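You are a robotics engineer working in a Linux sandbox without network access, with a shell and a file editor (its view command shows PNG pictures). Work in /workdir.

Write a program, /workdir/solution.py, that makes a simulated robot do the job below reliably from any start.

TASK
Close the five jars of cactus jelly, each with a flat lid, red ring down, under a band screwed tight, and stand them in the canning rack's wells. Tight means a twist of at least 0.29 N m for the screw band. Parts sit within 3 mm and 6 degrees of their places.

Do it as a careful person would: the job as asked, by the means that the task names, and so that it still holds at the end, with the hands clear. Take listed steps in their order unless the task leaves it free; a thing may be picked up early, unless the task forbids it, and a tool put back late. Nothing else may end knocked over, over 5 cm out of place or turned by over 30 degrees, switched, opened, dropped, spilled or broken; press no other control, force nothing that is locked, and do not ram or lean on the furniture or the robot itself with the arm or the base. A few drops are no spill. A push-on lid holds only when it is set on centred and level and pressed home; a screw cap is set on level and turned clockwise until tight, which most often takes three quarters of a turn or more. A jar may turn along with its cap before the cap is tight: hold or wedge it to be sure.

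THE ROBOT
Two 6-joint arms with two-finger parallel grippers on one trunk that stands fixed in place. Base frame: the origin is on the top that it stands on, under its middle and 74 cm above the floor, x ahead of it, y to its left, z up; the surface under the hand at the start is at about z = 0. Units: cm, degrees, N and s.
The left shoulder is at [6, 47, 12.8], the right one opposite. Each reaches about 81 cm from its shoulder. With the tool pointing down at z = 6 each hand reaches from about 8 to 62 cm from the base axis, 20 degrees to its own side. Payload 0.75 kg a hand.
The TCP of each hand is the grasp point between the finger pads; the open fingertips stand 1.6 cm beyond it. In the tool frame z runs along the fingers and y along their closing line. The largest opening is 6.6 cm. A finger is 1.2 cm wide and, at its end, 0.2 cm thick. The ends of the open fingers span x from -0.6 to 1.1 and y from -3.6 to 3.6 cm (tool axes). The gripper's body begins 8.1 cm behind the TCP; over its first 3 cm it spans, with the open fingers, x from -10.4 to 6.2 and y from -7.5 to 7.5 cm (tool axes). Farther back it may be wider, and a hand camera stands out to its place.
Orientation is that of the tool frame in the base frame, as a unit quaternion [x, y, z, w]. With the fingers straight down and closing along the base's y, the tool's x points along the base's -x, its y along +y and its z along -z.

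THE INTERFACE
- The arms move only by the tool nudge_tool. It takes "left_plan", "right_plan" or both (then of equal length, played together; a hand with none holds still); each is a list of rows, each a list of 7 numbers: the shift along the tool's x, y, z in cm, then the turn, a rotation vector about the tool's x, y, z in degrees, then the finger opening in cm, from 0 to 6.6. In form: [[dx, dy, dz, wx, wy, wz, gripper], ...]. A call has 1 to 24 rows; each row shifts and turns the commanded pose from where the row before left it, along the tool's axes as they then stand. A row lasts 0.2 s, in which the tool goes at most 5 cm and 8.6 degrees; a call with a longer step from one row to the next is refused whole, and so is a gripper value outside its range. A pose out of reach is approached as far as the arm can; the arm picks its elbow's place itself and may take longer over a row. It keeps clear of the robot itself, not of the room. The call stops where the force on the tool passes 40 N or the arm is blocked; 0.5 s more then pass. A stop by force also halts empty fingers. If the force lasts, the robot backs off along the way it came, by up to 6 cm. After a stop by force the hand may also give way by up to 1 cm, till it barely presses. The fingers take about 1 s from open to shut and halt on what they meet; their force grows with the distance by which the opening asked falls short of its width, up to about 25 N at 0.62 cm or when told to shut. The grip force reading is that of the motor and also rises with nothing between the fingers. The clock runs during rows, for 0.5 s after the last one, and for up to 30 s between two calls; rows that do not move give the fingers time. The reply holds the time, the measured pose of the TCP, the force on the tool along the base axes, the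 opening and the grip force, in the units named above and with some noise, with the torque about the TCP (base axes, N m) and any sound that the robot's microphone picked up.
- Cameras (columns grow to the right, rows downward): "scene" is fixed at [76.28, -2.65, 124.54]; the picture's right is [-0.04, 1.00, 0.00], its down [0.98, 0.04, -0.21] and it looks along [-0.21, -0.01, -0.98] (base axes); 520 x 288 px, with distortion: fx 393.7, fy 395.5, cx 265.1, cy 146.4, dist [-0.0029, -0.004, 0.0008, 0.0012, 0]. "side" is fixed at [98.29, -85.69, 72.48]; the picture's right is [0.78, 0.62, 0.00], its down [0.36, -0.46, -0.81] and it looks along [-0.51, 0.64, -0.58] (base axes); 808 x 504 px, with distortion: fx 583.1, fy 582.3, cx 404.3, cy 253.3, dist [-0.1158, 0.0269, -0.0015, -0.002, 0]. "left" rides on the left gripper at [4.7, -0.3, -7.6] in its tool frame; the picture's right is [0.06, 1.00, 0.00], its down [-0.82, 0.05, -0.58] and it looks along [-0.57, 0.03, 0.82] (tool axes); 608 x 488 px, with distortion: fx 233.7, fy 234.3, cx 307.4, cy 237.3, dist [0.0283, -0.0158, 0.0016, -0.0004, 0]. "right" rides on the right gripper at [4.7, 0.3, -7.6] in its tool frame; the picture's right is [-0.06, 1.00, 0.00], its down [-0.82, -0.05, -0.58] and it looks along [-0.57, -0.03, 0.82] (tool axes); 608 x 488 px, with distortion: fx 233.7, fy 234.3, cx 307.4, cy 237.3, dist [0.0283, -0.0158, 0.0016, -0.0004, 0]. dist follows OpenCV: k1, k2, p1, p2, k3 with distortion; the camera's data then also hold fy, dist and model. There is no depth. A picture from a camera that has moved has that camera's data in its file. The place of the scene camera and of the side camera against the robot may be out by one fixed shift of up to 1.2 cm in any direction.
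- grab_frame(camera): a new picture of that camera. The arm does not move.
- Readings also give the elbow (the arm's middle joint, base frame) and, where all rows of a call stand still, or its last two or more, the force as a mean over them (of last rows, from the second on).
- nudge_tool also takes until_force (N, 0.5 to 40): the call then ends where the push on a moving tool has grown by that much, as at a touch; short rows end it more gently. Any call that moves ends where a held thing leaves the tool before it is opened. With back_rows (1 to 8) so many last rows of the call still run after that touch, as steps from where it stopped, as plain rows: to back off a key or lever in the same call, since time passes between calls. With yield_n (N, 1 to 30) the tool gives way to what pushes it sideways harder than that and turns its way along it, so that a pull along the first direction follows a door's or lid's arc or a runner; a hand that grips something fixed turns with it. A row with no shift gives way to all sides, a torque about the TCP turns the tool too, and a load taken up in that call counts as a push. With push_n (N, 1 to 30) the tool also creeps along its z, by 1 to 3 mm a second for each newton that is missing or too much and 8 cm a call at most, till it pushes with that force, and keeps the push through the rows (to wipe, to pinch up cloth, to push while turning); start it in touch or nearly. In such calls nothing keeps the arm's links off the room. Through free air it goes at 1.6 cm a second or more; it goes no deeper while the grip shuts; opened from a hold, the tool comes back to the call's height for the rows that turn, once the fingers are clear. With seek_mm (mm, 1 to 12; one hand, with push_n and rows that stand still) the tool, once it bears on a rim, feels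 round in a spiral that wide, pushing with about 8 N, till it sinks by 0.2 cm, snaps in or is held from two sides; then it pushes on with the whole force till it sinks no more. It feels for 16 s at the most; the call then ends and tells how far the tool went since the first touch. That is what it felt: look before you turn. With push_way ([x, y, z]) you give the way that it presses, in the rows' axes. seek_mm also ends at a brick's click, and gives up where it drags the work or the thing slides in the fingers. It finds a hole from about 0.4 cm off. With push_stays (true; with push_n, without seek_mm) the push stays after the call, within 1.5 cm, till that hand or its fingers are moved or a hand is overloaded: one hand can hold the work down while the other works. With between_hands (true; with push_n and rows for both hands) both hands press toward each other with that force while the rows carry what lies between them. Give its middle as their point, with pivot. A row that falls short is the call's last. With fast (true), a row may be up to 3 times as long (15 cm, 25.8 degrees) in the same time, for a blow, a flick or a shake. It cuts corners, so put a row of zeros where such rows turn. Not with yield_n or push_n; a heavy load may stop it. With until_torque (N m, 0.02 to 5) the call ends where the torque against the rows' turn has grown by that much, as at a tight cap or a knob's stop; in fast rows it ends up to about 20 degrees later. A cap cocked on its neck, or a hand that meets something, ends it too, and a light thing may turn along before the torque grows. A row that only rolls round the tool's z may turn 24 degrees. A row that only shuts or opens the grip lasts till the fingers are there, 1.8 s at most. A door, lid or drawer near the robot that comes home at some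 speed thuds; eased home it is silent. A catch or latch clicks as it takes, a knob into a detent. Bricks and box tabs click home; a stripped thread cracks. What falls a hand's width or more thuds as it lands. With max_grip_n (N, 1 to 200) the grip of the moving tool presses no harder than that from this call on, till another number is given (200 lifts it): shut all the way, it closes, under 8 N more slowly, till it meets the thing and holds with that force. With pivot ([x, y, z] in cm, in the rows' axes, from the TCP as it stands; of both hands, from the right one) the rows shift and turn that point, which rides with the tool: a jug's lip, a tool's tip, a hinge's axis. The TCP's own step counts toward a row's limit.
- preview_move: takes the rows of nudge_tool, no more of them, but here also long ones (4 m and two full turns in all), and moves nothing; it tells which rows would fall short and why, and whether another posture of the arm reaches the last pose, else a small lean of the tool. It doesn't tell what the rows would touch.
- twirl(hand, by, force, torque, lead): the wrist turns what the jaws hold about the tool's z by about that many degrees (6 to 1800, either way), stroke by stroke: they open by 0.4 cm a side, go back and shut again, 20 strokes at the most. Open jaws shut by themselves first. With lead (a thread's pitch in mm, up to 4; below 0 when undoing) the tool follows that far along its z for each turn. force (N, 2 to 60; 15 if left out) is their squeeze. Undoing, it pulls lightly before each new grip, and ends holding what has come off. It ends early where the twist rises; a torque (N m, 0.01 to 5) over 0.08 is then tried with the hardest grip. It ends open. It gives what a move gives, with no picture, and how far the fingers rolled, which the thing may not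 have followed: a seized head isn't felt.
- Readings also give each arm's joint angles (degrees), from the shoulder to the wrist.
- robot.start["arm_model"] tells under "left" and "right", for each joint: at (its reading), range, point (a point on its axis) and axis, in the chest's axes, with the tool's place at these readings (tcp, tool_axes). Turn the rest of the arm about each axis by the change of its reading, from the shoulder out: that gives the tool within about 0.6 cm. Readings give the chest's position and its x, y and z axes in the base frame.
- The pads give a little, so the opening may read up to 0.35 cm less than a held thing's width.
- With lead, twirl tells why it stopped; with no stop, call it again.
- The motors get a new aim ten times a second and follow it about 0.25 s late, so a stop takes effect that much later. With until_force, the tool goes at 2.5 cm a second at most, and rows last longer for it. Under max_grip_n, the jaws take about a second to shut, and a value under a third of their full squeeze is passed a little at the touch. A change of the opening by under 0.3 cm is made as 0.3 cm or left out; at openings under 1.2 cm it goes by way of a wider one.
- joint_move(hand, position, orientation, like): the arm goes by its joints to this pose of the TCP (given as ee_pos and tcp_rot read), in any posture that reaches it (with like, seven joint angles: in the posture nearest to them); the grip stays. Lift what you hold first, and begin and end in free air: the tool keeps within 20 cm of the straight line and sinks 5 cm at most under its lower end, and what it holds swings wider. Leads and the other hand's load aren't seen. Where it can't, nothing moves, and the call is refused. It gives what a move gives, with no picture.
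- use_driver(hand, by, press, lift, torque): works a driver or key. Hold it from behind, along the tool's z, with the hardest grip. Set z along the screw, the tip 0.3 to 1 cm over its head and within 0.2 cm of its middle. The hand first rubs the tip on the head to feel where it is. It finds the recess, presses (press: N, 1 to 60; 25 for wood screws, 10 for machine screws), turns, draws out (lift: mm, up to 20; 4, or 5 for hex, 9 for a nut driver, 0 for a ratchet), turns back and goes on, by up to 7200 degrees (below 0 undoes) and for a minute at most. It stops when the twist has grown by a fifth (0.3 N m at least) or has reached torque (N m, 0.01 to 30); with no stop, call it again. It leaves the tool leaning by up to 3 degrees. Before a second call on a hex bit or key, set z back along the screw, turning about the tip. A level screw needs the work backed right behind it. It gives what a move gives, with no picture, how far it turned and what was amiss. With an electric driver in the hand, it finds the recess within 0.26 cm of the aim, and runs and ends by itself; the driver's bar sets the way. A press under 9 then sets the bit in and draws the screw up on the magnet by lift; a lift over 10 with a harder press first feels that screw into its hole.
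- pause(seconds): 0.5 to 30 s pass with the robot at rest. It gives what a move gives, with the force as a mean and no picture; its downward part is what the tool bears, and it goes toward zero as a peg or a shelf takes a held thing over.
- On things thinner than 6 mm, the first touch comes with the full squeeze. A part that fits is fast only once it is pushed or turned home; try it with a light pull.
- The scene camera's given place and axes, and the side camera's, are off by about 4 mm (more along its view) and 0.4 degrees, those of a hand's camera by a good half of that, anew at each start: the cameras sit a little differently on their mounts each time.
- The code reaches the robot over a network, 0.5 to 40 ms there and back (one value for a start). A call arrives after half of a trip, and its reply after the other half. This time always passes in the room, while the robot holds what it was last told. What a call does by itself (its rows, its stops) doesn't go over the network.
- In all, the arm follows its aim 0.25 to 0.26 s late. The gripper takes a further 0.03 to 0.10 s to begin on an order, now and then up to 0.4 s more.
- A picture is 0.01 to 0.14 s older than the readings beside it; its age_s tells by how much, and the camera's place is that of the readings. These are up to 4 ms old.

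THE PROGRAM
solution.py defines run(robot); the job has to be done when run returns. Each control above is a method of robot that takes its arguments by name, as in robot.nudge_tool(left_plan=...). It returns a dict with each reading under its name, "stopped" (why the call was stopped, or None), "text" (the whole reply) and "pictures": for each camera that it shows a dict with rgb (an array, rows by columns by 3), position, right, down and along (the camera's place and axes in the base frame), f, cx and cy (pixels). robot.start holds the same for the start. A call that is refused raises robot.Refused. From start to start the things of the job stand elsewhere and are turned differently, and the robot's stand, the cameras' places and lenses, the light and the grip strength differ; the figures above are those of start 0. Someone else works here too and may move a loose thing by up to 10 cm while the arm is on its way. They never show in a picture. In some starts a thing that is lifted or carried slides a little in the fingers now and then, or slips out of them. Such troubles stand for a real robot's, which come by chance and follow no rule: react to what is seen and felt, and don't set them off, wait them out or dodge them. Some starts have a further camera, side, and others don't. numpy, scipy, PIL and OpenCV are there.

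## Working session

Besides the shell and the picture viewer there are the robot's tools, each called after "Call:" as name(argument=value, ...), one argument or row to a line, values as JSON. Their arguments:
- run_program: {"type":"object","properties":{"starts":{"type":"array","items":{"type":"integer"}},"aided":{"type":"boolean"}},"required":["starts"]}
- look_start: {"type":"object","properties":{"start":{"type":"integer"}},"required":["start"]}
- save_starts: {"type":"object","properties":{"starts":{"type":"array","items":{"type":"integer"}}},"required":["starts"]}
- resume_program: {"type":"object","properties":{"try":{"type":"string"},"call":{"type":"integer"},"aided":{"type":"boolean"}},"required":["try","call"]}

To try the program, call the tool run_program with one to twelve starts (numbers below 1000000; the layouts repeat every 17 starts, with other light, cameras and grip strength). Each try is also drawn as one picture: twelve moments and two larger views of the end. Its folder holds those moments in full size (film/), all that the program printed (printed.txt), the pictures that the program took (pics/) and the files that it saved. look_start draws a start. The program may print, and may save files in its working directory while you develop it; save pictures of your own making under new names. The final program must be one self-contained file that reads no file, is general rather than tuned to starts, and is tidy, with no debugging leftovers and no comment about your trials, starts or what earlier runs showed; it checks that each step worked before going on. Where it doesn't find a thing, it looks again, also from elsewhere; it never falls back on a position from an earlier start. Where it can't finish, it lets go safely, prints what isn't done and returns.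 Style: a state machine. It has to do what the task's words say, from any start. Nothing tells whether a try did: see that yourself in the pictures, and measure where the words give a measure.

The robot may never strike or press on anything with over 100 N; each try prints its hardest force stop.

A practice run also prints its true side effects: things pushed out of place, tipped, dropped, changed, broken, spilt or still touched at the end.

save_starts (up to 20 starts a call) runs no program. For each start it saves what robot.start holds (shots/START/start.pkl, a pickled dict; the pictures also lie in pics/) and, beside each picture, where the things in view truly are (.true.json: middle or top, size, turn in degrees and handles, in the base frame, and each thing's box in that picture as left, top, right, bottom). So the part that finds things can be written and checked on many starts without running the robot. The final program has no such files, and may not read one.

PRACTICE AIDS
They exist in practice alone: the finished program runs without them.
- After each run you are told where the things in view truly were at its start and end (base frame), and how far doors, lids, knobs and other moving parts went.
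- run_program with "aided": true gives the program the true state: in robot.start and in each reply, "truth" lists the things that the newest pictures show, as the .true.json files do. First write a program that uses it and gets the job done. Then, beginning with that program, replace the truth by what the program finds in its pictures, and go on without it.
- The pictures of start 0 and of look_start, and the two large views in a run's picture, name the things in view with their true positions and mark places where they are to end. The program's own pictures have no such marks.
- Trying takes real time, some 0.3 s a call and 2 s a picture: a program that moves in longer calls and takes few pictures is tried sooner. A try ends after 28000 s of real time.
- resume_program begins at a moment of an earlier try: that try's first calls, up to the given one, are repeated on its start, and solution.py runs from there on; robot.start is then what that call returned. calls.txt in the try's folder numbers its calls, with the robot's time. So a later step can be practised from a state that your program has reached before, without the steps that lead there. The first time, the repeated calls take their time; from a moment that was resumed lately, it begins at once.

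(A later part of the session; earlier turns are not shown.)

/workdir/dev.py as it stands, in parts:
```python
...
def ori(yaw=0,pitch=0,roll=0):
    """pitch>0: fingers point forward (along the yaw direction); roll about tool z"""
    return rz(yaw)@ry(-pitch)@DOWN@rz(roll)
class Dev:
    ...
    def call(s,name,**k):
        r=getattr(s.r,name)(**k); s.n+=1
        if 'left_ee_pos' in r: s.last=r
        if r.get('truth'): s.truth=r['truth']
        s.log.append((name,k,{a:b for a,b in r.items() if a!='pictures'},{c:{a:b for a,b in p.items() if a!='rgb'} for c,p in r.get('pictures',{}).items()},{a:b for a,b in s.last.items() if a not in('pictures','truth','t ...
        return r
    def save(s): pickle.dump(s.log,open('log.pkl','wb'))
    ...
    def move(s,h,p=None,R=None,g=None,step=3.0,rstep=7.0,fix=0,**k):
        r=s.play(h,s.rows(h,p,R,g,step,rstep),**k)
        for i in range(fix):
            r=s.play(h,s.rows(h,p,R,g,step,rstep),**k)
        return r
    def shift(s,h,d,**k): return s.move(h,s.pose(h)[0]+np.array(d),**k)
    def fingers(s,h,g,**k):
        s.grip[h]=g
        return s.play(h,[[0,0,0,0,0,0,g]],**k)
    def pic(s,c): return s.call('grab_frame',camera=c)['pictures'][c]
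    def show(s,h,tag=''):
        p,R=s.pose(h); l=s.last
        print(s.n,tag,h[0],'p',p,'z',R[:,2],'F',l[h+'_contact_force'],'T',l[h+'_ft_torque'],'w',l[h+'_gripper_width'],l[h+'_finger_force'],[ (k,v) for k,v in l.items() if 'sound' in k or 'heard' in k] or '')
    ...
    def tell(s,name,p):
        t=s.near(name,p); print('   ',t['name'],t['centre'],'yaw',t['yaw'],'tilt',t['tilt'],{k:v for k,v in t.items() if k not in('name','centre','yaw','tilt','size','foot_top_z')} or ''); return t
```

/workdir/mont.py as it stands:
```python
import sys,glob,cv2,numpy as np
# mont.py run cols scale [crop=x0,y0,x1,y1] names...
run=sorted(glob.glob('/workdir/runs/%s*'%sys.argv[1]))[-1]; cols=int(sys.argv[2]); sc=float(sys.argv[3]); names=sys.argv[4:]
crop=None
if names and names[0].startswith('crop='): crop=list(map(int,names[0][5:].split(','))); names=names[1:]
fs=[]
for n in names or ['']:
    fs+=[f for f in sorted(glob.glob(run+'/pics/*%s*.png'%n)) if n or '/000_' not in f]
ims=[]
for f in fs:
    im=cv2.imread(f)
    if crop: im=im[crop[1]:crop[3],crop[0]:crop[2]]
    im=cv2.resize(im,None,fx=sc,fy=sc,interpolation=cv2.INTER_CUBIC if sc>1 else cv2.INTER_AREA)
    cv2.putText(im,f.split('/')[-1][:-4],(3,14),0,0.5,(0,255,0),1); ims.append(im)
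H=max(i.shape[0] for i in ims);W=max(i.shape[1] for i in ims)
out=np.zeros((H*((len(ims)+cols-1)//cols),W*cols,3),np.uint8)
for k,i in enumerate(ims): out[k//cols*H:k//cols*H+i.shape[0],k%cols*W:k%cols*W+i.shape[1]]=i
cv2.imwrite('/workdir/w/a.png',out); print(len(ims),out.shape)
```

View /workdir/w/a.png

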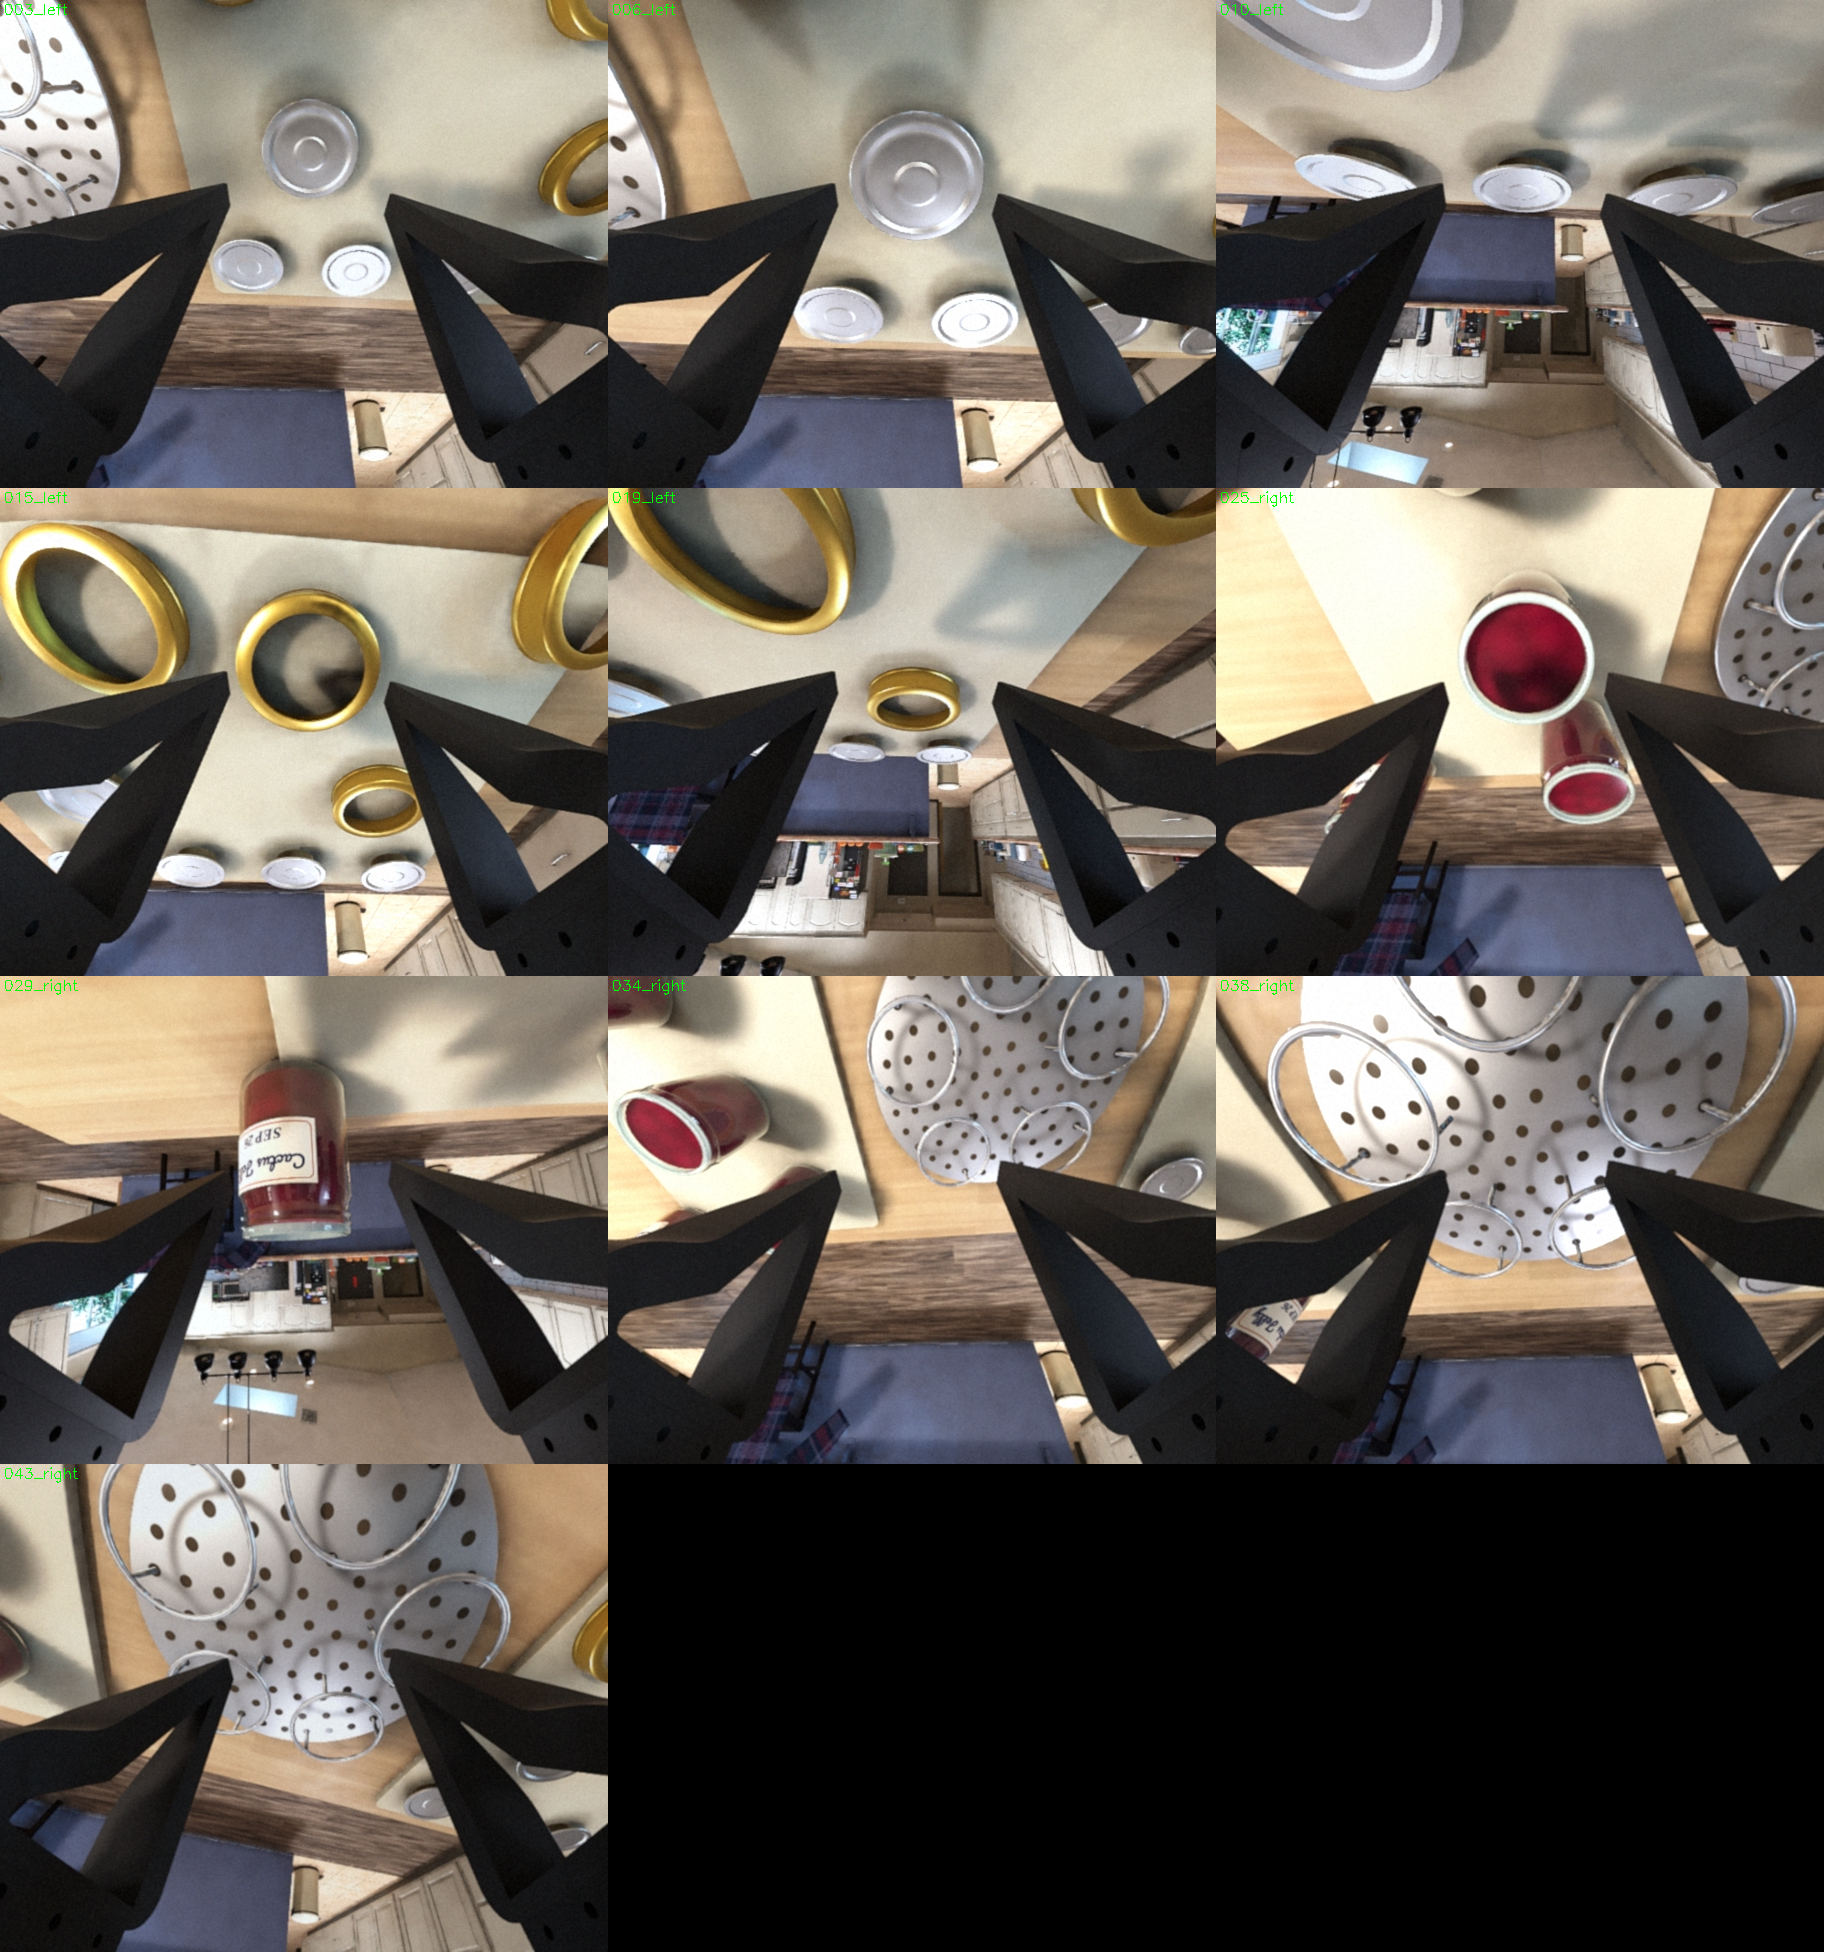

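```bash
cd /workdir; python3 -c "
import pickle
L=pickle.load(open('runs/003_start0/log.pkl','rb'))
std=set(L[0][2].keys())
for i,(n,k,r,p,l) in enumerate(L):
    if n=='nudge_tool':
        h=list(k)[0][:-5]
        print(i+1,h,len(k[h+'_plan']),r['t'],r[h+'_ee_pos'],r[h+'_joint angles'],{a:b for a,b in r.items() if a not in std})
print(L[27][2]['text'])
"; cat runs/003_start0/calls.txt | tail -5; python3 mont.py 003 2 3 crop=180,40,440,280 006 015 025 029
```

```text
1 left 6 1.8 [47.86, 22.26, 12.11] [30.5, 27.6, 0.0, 71.1, 0.2, 81.9, 30.7] {}
2 left 1 2.5 [48.2, 22.22, 11.97] [30.4, 27.8, 0.0, 71.1, 0.0, 81.0, 30.1] {}
4 left 2 3.4 [48.65, 22.15, 6.98] [30.2, 30.3, 0.0, 76.6, 0.1, 72.0, 30.0] {}
5 left 1 4.1 [48.24, 22.33, 6.4] [30.2, 30.6, 0.0, 77.3, 0.2, 72.1, 30.0] {}
7 left 6 5.9 [52.63, 27.45, 5.85] [30.1, 18.9, 0.0, 107.5, -45.9, 26.8, 66.9] {}
8 left 1 6.7 [52.95, 27.54, 6.86] [29.7, 17.8, 0.0, 107.6, -46.5, 26.0, 67.0] {}
10 left 7 8.6 [37.77, 37.82, 12.36] [16.0, -2.4, 0.0, 113.3, 0.2, 68.1, 16.0] {}
11 left 1 9.3 [37.37, 37.93, 12.12] [16.0, -2.6, 0.0, 113.9, 0.2, 68.3, 15.9] {}
12 left 2 10.2 [37.36, 38.01, 6.92] [15.9, 1.9, 0.0, 119.7, 0.1, 58.2, 15.9] {}
13 left 1 10.9 [37.33, 38.02, 6.43] [15.9, 2.6, 0.0, 119.8, 0.1, 57.8, 15.9] {}
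15 left 5 12.5 [39.95, 44.1, 6.71] [6.7, -8.6, 0.0, 138.4, -8.6, 21.7, 14.0] {}
16 left 1 13.2 [40.01, 44.21, 7.02] [6.6, -9.4, 0.0, 138.9, -9.4, 20.7, 14.0] {}
18 right 8 15.3 [45.57, -31.45, 21.96] [21.3, 13.3, 0.0, 74.2, 0.3, 93.0, 21.5] {"right joints allow a turn about the tool's z of": [150.0, -190.0]}
19 right 1 16.0 [45.82, -31.34, 22.0] [21.3, 13.8, 0.0, 73.5, 0.3, 93.0, 21.2] {"right joints allow a turn about the tool's z of": [150.0, -190.0]}
20 right 3 17.1 [46.19, -31.24, 14.59] [21.4, 14.6, 0.0, 86.4, 0.1, 77.8, 21.2] {"right joints allow a turn about the tool's z of": [150.0, -190.0]}
21 right 1 17.9 [45.96, -31.33, 13.97] [21.5, 15.0, 0.0, 87.1, -0.1, 77.8, 21.4] {"right joints allow a turn about the tool's z of": [150.0, -190.0]}
23 right 6 19.6 [51.47, -46.73, 17.31] [0.3, 20.1, 0.0, 73.0, 0.2, 88.0, 0.6] {"right joints allow a turn about the tool's z of": [170.0, -170.0]}
24 right 7 21.5 [55.43, -46.85, 10.13] [0.1, 9.3, 0.0, 115.5, 1.5, 10.5, -2.0] {"right joints allow a turn about the tool's z of": [180.0, -170.0]}
25 right 1 22.2 [55.05, -46.96, 9.62] [-0.2, 9.3, 0.0, 116.7, 3.5, 9.2, -3.7] {"right joints allow a turn about the tool's z of": [180.0, -180.0]}
27 right 7 24.2 [49.55, -40.21, 24.15] [9.1, 16.4, 0.0, 65.5, -0.5, 97.6, 9.5] {"right joints allow a turn about the tool's z of": [160.0, -180.0]}
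28 right 13 26.9 [46.55, -11.86, 20.77] [41.2, 50.1, 0.0, 13.7, -0.7, 116.5, 40.6] {'right hand out of reach, approached as far as the arm can': 'row 11 (row 11: the arm is stretched; short by 2.4 cm and 0.0 degrees)', "right joints allow a turn about the tool's z of": [130.0, -210.0]}
29 right 3 27.6 [46.54, -11.87, 20.74] [41.2, 50.4, 0.0, 13.2, -0.7, 116.8, 40.7] {'right hand out of reach, approached as far as the arm can': 'row 1 (row 1: the arm is stretched; short by 2.5 cm and 0.0 degrees)', "right joints allow a turn about the tool's z of": [130.0, -210.0]}
31 right 5 29.1 [45.61, -4.2, 8.89] [47.3, 62.2, 0.0, 13.6, -0.4, 104.4, 47.1] {"right joints allow a turn about the tool's z of": [0.0, 0.0]}
32 right 1 29.8 [45.58, -4.05, 8.95] [47.3, 62.6, 0.0, 12.7, -0.1, 104.6, 47.3] {"right joints allow a turn about the tool's z of": [0.0, 0.0]}
34 right 6 30.6 [45.58, -4.04, 8.95] [47.4, 62.6, 0.0, 12.7, -0.1, 104.6, 47.3] {'right hand out of reach, approached as far as the arm can': 'row 1 (row 1: the arm is stretched; short by 2.8 cm and 0.0 degrees)', "right joints allow a turn about the tool's z of": [120.0, -220.0]}
35 right 6 31.3 [45.42, -4.22, 8.96] [47.4, 62.6, 0.0, 12.6, -0.1, 105.4, 47.3] {'right hand out of reach, approached as far as the arm can': 'row 1 (row 1: the arm is stretched; short by 1.9 cm and 0.0 degrees)', "right joints allow a turn about the tool's z of": [120.0, -220.0]}
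36 right 23 32.4 [45.0, -4.21, 9.81] [47.6, 61.7, 0.0, 12.9, 0.1, 106.1, 34.4] {'right hand out of reach, approached as far as the arm can': 'row 3 (row 3: the arm is stretched; short by 0.8 cm and 7.0 degrees)', "right joints allow a turn about the tool's z of": [140.0, -210.0]}
37 right 21 33.5 [44.57, -4.35, 11.23] [47.8, 60.2, 0.0, 13.0, 0.1, 107.4, 20.7] {'right hand out of reach, approached as far as the arm can': 'row 3 (row 3: the arm is stretched; short by 0.8 cm and 7.0 degrees)', "right joints allow a turn about the tool's z of": [150.0, -190.0]}
t: 26.9
left_ee_pos: [39.87, 44.31, 6.97]
left_tcp_rot: [0.003, 0.965, 0.001, 0.261]
left_contact_force: [3.9, -0.3, -1.1]
left_ft_torque: [-0.02, 0.08, 0.02]
left_gripper_width: 6.6
left_finger_force: 0.1
left_joint angles: [6.5, -9.6, 0.0, 139.2, -9.4, 20.6, 14.0]
left_elbow: [6.9, 46.89, 43.39]
right_ee_pos: [46.55, -11.86, 20.77]
right_tcp_rot: [-0.002, 1.0, -0.006, 0.003]
right_contact_force: [-4.8, -2.8, 0.0]
right_ft_torque: [0.0, -0.06, 0.06]
right_gripper_width: 6.6
right_finger_force: 0.0
right_joint angles: [41.2, 50.1, 0.0, 13.7, -0.7, 116.5, 40.6]
right_elbow: [26.2, -29.31, 27.48]
right hand out of reach, approached as far as the arm can: row 11 (row 11: the arm is stretched; short by 2.4 cm and 0.0 degrees)
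right joints allow a turn about the tool's z of: [130.0, -210.0]
chest position: [0.01, 0.02, 12.79]
chest axes: [[1.0, 0.0, 0.0], [0.0, 1.0, 0.0], [0.0, 0.0, 1.0]]
34 30.6 s nudge_tool
35 31.3 s nudge_tool
36 32.4 s nudge_tool
37 33.5 s nudge_tool
38 33.5 s grab_frame
4 (1440, 1560, 3)
```

View /workdir/w/a.png

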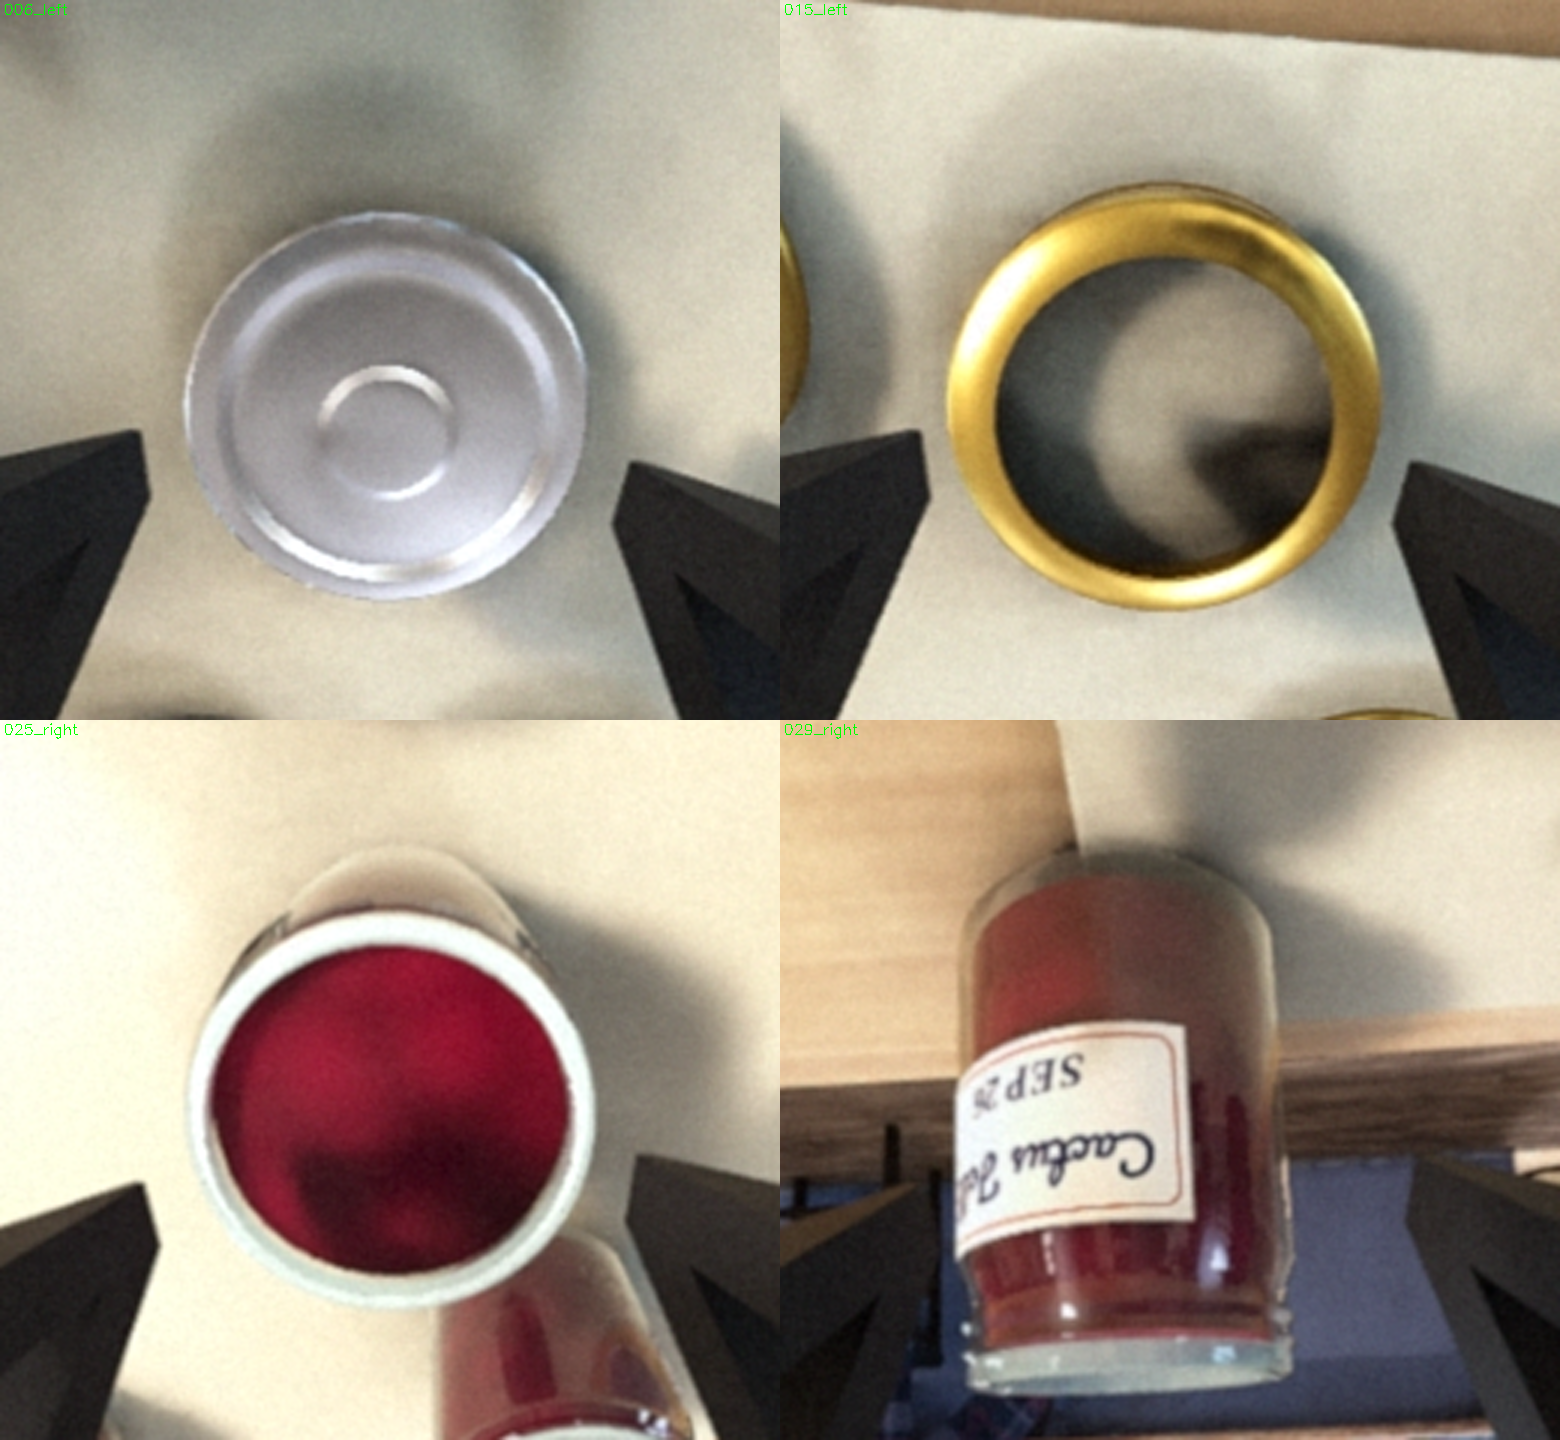

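```bash
cd /workdir; cat > vis.py <<'EOF'
import numpy as np, cv2, json, glob
from scipy.spatial.transform import Rotation as Rot
from scipy.optimize import least_squares
def load(path):
    p=json.load(open(path+'.json')); p['rgb']=cv2.imread(path+'.png')[:,:,::-1].copy(); return p
class View:
    def __init__(s,p):
        s.rgb=np.ascontiguousarray(p['rgb']); s.o=np.array(p['position'],float)
        u,_,v=np.linalg.svd(np.array([p['right'],p['down'],p['along']],float)); s.R=u@v
        s.f=np.array([p['f'],p.get('fy',p['f'])]); s.c=np.array([p['cx'],p['cy']]); s.d=np.array(p.get('dist',[0]*5),float)
        s.img=s.rgb.astype(np.float32)
    def px(s,P):
        q=(np.asarray(P,float)-s.o)@s.R.T; z=np.maximum(q[...,2],1e-3); x=q[...,0]/z;y=q[...,1]/z; r=np.minimum(x*x+y*y,3.2); k1,k2,p1,p2,k3=s.d
        g=1+r*(k1+r*(k2+r*k3))
        return np.stack([x*g+2*p1*x*y+p2*(r+2*x*x),y*g+p1*(r+2*y*y)+2*p2*x*y],-1)*s.f+s.c
    def ray(s,uv):
        K=np.array([[s.f[0],0,s.c[0]],[0,s.f[1],s.c[1]],[0,0,1]])
        q=cv2.undistortPoints(np.asarray(uv,float).reshape(-1,1,2),K,s.d).reshape(-1,2)
        return np.c_[q,np.ones(len(q))]@s.R
    def onz(s,uv,z):
        r=s.ray(uv); return s.o+r*((z-s.o[2])/r[:,2])[:,None]
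    def sample(s,uv): 
        return cv2.remap(s.img,uv[...,0].astype(np.float32),uv[...,1].astype(np.float32),cv2.INTER_LINEAR)
    def top(s,c,z,half,res):
        g=np.arange(-half,half,res); X,Y=np.meshgrid(c[0]+g,c[1]+g,indexing='ij')
        return s.sample(s.px(np.stack([X,Y,X*0+z],-1)))
EOF
python3 -c "
from vis import *
out=[]
for n,c,z in [('003_left',(48.2,22.3),2.6),('006_left',(48.2,22.3),2.6),('015_left',(37.4,38),2.65),('025_right',(45.8,-31.3),10.6),('034_right',(45.8,-31.3),10.6),('034_right',(37,-4),3.7)]:
    v=View(load('runs/003_start0/pics/'+n)); t=v.top(c,z,5,0.02).astype(np.uint8).copy()
    for k in range(0,500,50):
        t[k,::4]=(0,255,0); t[::4,k]=(0,255,0)
    out.append(t)
cv2.imwrite('w/a.png',np.vstack([np.hstack(out[:3]),np.hstack(out[3:])])[:,:,::-1])
"

```

```text
(no output)
```

View /workdir/w/a.png

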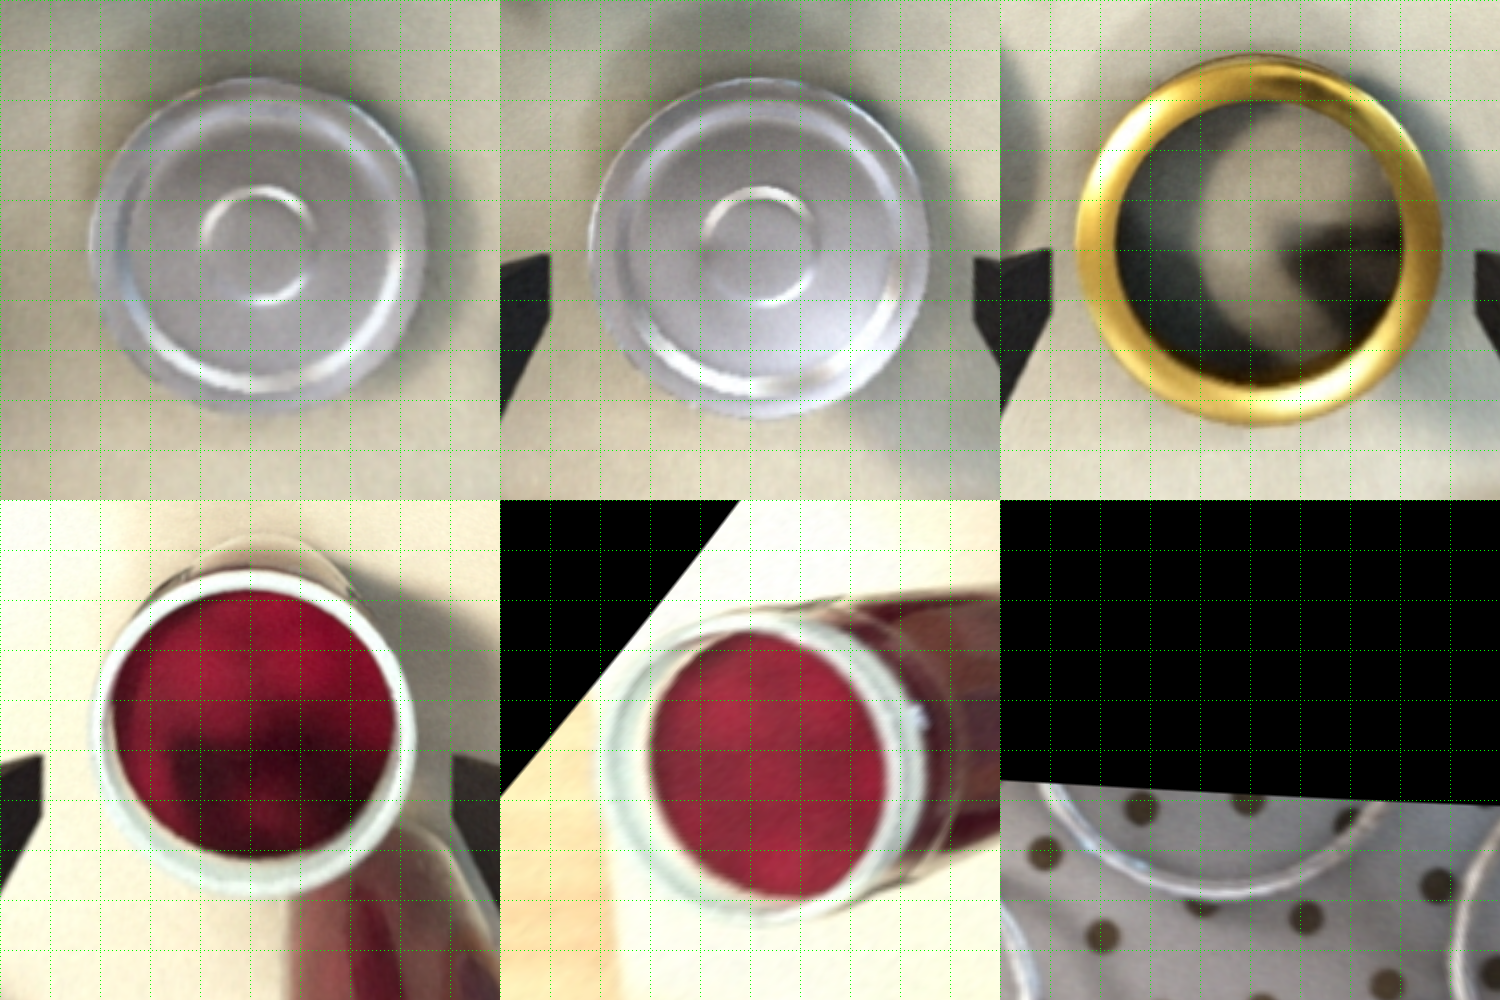

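```bash
cd /workdir; cat >> vis.py <<'EOF'

def basis(n):
    a=np.cross(n,[0,1,0] if abs(n[1])<.9 else [1,0,0]); a/=np.linalg.norm(a); return a,np.cross(n,a)
def ring(c,n,r,dz=0,N=90):
    a,b=basis(n); t=np.linspace(0,2*np.pi,N,endpoint=False)
    u=np.cos(t)[:,None]*a+np.sin(t)[:,None]*b
    return c+n*dz+r*u,u
def feat(S,kind):
    R,G,B=S[...,0],S[...,1],S[...,2]
    if kind=='red': return ((R-G)/(R+G+30)*200)[...,None]
    if kind=='gold': return (((R+G)/2-B)/((R+G)/2+B+30)*200)[...,None]
    return np.stack([(R+G+B)/3,(R-B)*1.5],-1)
MODELS={'lid':[(3.35,-0.05,'any',0)],'band':[(3.68,-0.25,'gold',-1),(2.87,-0.05,'gold',1)],'jar':[(2.88,0,'red',-1),(2.88,-0.65,'red',-1)]}
def fit(v,kind,c,n=(0,0,1),free=False,spans=(16,10,5,3,3),dbg=None):
    c=np.array(c,float); n=np.array(n,float); a0,b0=basis(n); x=np.zeros(5)
    def pose(x):
        m=n+a0*x[3]+b0*x[4]; return c+x[:3],m/np.linalg.norm(m)
    for span in spans:
        cc,nn=pose(x); obs=[]
        for k,(r,dz,f,sg) in enumerate(MODELS[kind]):
            P,u=ring(cc,nn,r,dz); p=v.px(P); t=np.roll(p,-1,0)-np.roll(p,1,0); m=np.c_[t[:,1],-t[:,0]]; m/=np.linalg.norm(m,axis=1)[:,None]
            m*=np.sign(np.sum(m*(p-p.mean(0))))
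            face=np.sum(u*(v.o-P),1)>0
            s=np.arange(-span-2,span+2.01,.5); S=v.sample(p[:,None]+s[None,:,None]*m[:,None])
            F=cv2.GaussianBlur(feat(S,f),(5,1),1.2).reshape(len(p),len(s),-1); g=F[:,2:]-F[:,:-2]
            g=np.linalg.norm(g,axis=2) if sg==0 else sg*g[...,0]
            dark=(S.max(2)<55)&(S.max(2)-S.min(2)<14)
            i=np.clip(np.argmax(g*(1-.3*(s[1:-1]/span)**2),1),1,g.shape[1]-2); I=np.arange(len(p))
            den=g[I,i-1]-2*g[I,i]+g[I,i+1]; off=s[1:-1][i]+.25*np.clip((g[I,i-1]-g[I,i+1])/np.minimum(den,-1e-6),-2,2)
            ok=(g[I,i]>2)&(p[:,0]>3)&(p[:,1]>3)&(p[:,0]<v.rgb.shape[1]-4)&(p[:,1]<v.rgb.shape[0]-4)
            if not(kind=='band' and k==1): ok&=~dark[:,len(s)//2:].any(1) if kind!='lid' else ~dark.any(1)
            if kind=='jar': ok&=face if k==0 else ~face
            if kind=='band': ok&=~face if k==0 else face
            obs.append((r,dz,ok,p+off[:,None]*m,m))
        def res(x):
            cc,nn=pose(x)
            return np.concatenate([np.sum((v.px(ring(cc,nn,r,dz)[0])-q)*m,1)[ok] for r,dz,ok,q,m in obs]+[x[3:]*(3 if free else 3000),x[:3]*.3])
        x=least_squares(res,x,loss='cauchy',f_scale=max(.4,span/6)).x
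    e=res(x)[:-5]
    if dbg is not None:
        for r,dz,ok,q,m in obs:
            for a in q[ok]: cv2.circle(dbg,(int(a[0]*16),int(a[1]*16)),8,(0,255,0),-1,8,4)
    return *pose(x),int((abs(e)<1).sum()),len(e),float(np.median(abs(e)))
EOF
python3 -c "
from vis import *
np.set_printoptions(precision=3,suppress=True)
for n,k,c in [('003_left','lid',(48.2,22.3,2.6)),('006_left','lid',(48.2,22.3,2.6)),('015_left','band',(37.4,38,2.65)),('025_right','jar',(45.8,-31.3,10.6)),('034_right','jar',(45.8,-31.3,10.6))]:
    v=View(load('runs/003_start0/pics/'+n))
    print(n,fit(v,k,c)); print('   ',fit(v,k,c,free=True))
"
cat >> dev.py <<'EOF'
    def see(s,h,kind,c,**k):
        import vis
        v=vis.View(s.pic(h)); o=vis.fit(v,kind,c,**k); p,R=s.pose(h)
        print(s.n,'see',kind,o[0],o[1],o[2:4],'in tool',R.T@(o[0]-p)); return o[0]
EOF
cat > solution.py <<'EOF'
import sys; sys.path.insert(0,'/workdir')
from dev import *
def run(robot):
    d=Dev(robot)
    h='left'; c=np.array([48.2,22.3,2.6])
    d.move(h,c+[0,0,8],ori(),fix=1); d.move(h,c+[0,0,2.8],ori(),fix=2)
    c=d.see(h,'lid',c)
    d.move(h,c+[0,0,2.2],ori(),fix=2); d.show(h); d.see(h,'lid',c)
    for k in range(3):
        d.shift(h,[0,0,-.5],step=.2); d.show(h)
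    d.see(h,'lid',c); d.tell('lid',c)
    d.fingers(h,0); d.show(h,'shut'); d.see(h,'lid',c); d.tell('lid',c)
    d.shift(h,[0,0,2]); d.show(h,'lift'); d.see(h,'lid',c+[0,0,2]); d.tell('lid',c)
    h='right'; c=np.array([45.8,-31.3,10.6])
    d.move(h,c+[0,0,10],ori(),fix=1); d.move(h,c+[0,0,2.8],ori(),fix=2)
    c=d.see(h,'jar',c)
    d.move(h,c+[0,0,2.2],ori(),fix=2); d.show(h); d.see(h,'jar',c)
    for k in range(3):
        d.shift(h,[0,0,-.5],step=.2); d.show(h)
    d.see(h,'jar',c); d.tell('jar',c)
    d.fingers(h,0); d.show(h,'shut'); d.see(h,'jar',c); d.tell('jar',c)
    d.shift(h,[0,0,3]); d.show(h,'lift'); d.see(h,'jar',c+[0,0,2]); d.tell('jar',c)
    d.call('pause',seconds=5); d.show(h,'wait'); d.see(h,'jar',c+[0,0,2]); d.tell('jar',c)
    d.shift(h,[0,0,-3]); d.fingers(h,6.6); d.show(h,'down')
    for k in range(5):
        d.shift(h,[0,0,-.6],step=.2); d.show(h)
    d.pic(h); d.tell('jar',c)
    d.fingers(h,0); d.show(h,'shut'); d.pic(h); d.tell('jar',c)
    d.save()
EOF
```

```text
003_left (array([48.249, 22.348,  0.607]), array([ 0., -0.,  1.]), 50, 90, 0.6782774866098087)
    (array([47.953, 22.476,  2.384]), array([0.264, 0.004, 0.965]), 59, 90, 0.4611177046764239)
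006_left (array([48.062, 22.469,  2.881]), array([0., 0., 1.]), 87, 90, 0.28940102998648753)
    (array([48.051, 22.501,  2.93 ]), array([0.01 , 0.034, 0.999]), 88, 90, 0.15623775568483428)
015_left (array([37.279, 38.176,  2.836]), array([-0.,  0.,  1.]), 71, 98, 0.3931070394771381)
    (array([37.268, 38.239,  2.794]), array([-0.02 ,  0.036,  0.999]), 85, 98, 0.27630929226890794)
025_right (array([ 45.489, -31.262,  10.592]), array([ 0., -0.,  1.]), 76, 90, 0.636884435033373)
    (array([ 45.464, -31.307,  10.752]), array([ 0.046, -0.038,  0.998]), 86, 90, 0.16587039076486637)
034_right (array([ 46.476, -32.511,   9.556]), array([ 0., -0.,  1.]), 55, 90, 0.826640715274624)
    (array([ 46.389, -31.991,  10.033]), array([ 0.048, -0.033,  0.998]), 88, 90, 0.0930068212217014)
```

Call:
run_program(
  starts=[0],
  aided=true,
)

```text
start 0: the program ran to its end; ended at 41 s after 48 calls; force stops 1, the hardest at 44 N; side effects: none; picture: runs/004_start0/film.png
truly, at the start (base frame, cm): canning rack middle [45.5, -4.0, 1.9], turned 92.0 degrees; jelly jar middle [60.8, -47.2, 5.8], turned -63.0 degrees; flat lid middle [59.2, 17.0, 2.4], turned 89.0 degrees; jelly jar middle [55.9, -27.6, 5.8], turned 163.0 degrees; flat lid middle [59.3, 27.4, 2.4], turned 89.0 degrees; jelly jar middle [45.8, -31.3, 5.8], turned 0.0 degrees; flat lid middle [59.4, 37.8, 2.4], turned 89.0 degrees; jelly jar middle [32.1, -56.2, 3.4], turned 2.0 degrees; flat lid middle [59.5, 48.2, 2.4], turned 89.0 degrees; jelly jar middle [35.0, -34.8, 5.8], turned -8.0 degrees; flat lid middle [48.2, 22.3, 2.4], turned 89.0 degrees; screw band middle [37.2, 17.2, 1.8], turned 89.0 degrees; screw band middle [35.6, 28.2, 1.8], turned -80.0 degrees; screw band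 middle [37.4, 38.0, 1.8], turned 89.0 degrees; screw band middle [32.9, 51.1, 1.5], turned 91.0 degrees; screw band middle [48.4, 44.2, 1.8], turned 45.0 degrees
truly, at the end (base frame, cm): canning rack middle [45.5, -4.0, 1.9], turned 92.0 degrees; jelly jar middle [60.8, -47.2, 5.8], turned -63.0 degrees; flat lid middle [59.2, 17.0, 2.4], turned 89.0 degrees; jelly jar middle [56.0, -27.6, 5.8], turned 163.0 degrees; flat lid middle [59.3, 27.4, 2.4], turned 89.0 degrees; jelly jar middle [45.6, -34.0, 5.8], turned -10.0 degrees; flat lid middle [59.4, 37.8, 2.4], turned 89.0 degrees; jelly jar middle [32.1, -56.2, 3.4], turned 2.0 degrees; flat lid middle [59.5, 48.2, 2.4], turned 89.0 degrees; jelly jar middle [35.0, -34.8, 5.8], turned -8.0 degrees; flat lid middle [48.2, 21.4, 2.4], turned 90.0 degrees; screw band middle [37.2, 17.2, 1.8], turned 89.0 degrees; screw band middle [35.6, 28.2, 1.8], turned -80.0 degrees; screw band middle [37.4, 38.0, 1.8], turned 89.0 degrees; screw band middle [32.9, 51.1, 1.5], turned 91.0 degrees; screw band middle [48.4, 44.2, 1.8], turned 45.0 degrees
.0 tilt 0 
24 see jar [ 45.52 -31.3   10.62] [ 0. -0.  1.] (61, 90) in tool [0.32 0.12 2.66]
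27  r p [ 45.33 -31.34  12.35] z [-0.01 -0.01 -1.  ] F [4.8, 0.8, -1.2] T [0.07, -0.06, 0.04] w 6.6 0.1 
28 see jar [ 45.59 -31.31  10.51] [ 0. -0.  1.] (60, 90) in tool [-0.28  0.04  1.83]
29  r p [ 45.42 -31.26  12.24] z [-0.   -0.01 -1.  ] F [6.7, 2.0, 0.9] T [0.04, 0.08, 0.02] w 6.6 0.1 
30  r p [ 45.44 -31.21  12.1 ] z [ 0.   -0.01 -1.  ] F [6.1, 2.2, 6.0] T [-0.17, 0.11, 0.02] w 6.6 0.0 
31  r p [ 45.43 -31.22  12.09] z [ 0.01 -0.   -1.  ] F [3.5, 1.4, 10.3] T [-0.4, 0.14, -0.02] w 6.6 0.1 
32 see jar [ 45.62 -31.35  10.52] [ 0. -0.  1.] (53, 90) in tool [-0.17 -0.13  1.57]
    jelly jar [45.8, -31.3, 5.8] yaw 0.0 tilt 0 
33 shut r p [ 45.28 -30.16  12.41] z [ 0.03  0.02 -1.  ] F [-2.5, 2.4, 5.8] T [0.13, -0.24, 0.05] w 0.48 25.5 
34 see jar [ 46.21 -32.62   7.99] [0. 0. 1.] (16, 34) in tool [-0.75 -2.55  4.4 ]
    jelly jar [45.7, -32.4, 6.3] yaw -10.0 tilt 11 
35 lift r p [ 44.94 -31.17  13.66] z [-0.02 -0.01 -1.  ] F [-4.7, -2.7, -7.4] T [0.17, -0.05, 0.0] w 0.36 25.4 
36 see jar [ 46.06 -31.54  10.02] [-0. -0.  1.] (10, 22) in tool [-1.2  -0.34  3.62]
    jelly jar [44.8, -34.3, 8.0] yaw -12.0 tilt 3 
37 wait r p [ 45.02 -31.13  13.82] z [-0.02 -0.01 -1.  ] F [-2.0, -0.3, -5.3] T [0.19, -0.02, -0.03] w 0.36 25.3 
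38 see jar [ 46.12 -31.68   9.91] [-0.  0.  1.] (10, 20) in tool [-1.18 -0.53  3.89]
    jelly jar [44.9, -34.2, 8.1] yaw -12.0 tilt 3 
40 down r p [ 45.39 -31.08  11.6 ] z [ 0.01 -0.   -1.  ] F [2.2, 0.5, 1.3] T [0.05, 0.0, 0.08] w 6.57 0.2 
41  r p [ 45.52 -31.03  11.44] z [ 0.01 -0.   -1.  ] F [-0.4, 0.0, 5.3] T [-0.16, 0.14, 0.02] w 6.57 0.2 
42  r p [ 45.51 -31.02  11.42] z [ 0.02 -0.   -1.  ] F [-0.7, 0.4, 16.5] T [-0.59, 0.39, -0.07] w 6.6 0.9 
43  r p [ 45.5  -31.02  11.43] z [ 0.03 -0.   -1.  ] F [-2.1, 0.3, 21.6] T [-0.81, 0.45, -0.14] w 6.6 0.1 
44  r p [ 45.5  -31.02  11.42] z [ 0.03 -0.   -1.  ] F [-5.4, -1.5, 31.9] T [-1.21, 0.66, -0.26] w 6.6 0.1 
45  r p [ 45.5  -31.02  11.42] z [ 0.04  0.   -1.  ] F [-7.1, 0.0, 39.4] T [-1.48, 0.83, -0.38] w 6.6 0.9 
    jelly jar [45.6, -34.0, 5.8] yaw -9.0 tilt 0 
  stopped: stopped in row 1 (right hand): the force on the tool passed its limit at 44 N (the readings are from after the stop); the commanded pose is now the measured one
47 shut r p [ 45.75 -31.75  11.62] z [ 0.05 -0.   -1.  ] F [-3.7, -1.0, 0.2] T [-0.02, -0.05, -0.02] w 5.79 0.5 
    jelly jar [45.6, -34.0, 5.8] yaw -10.0 tilt 0
```

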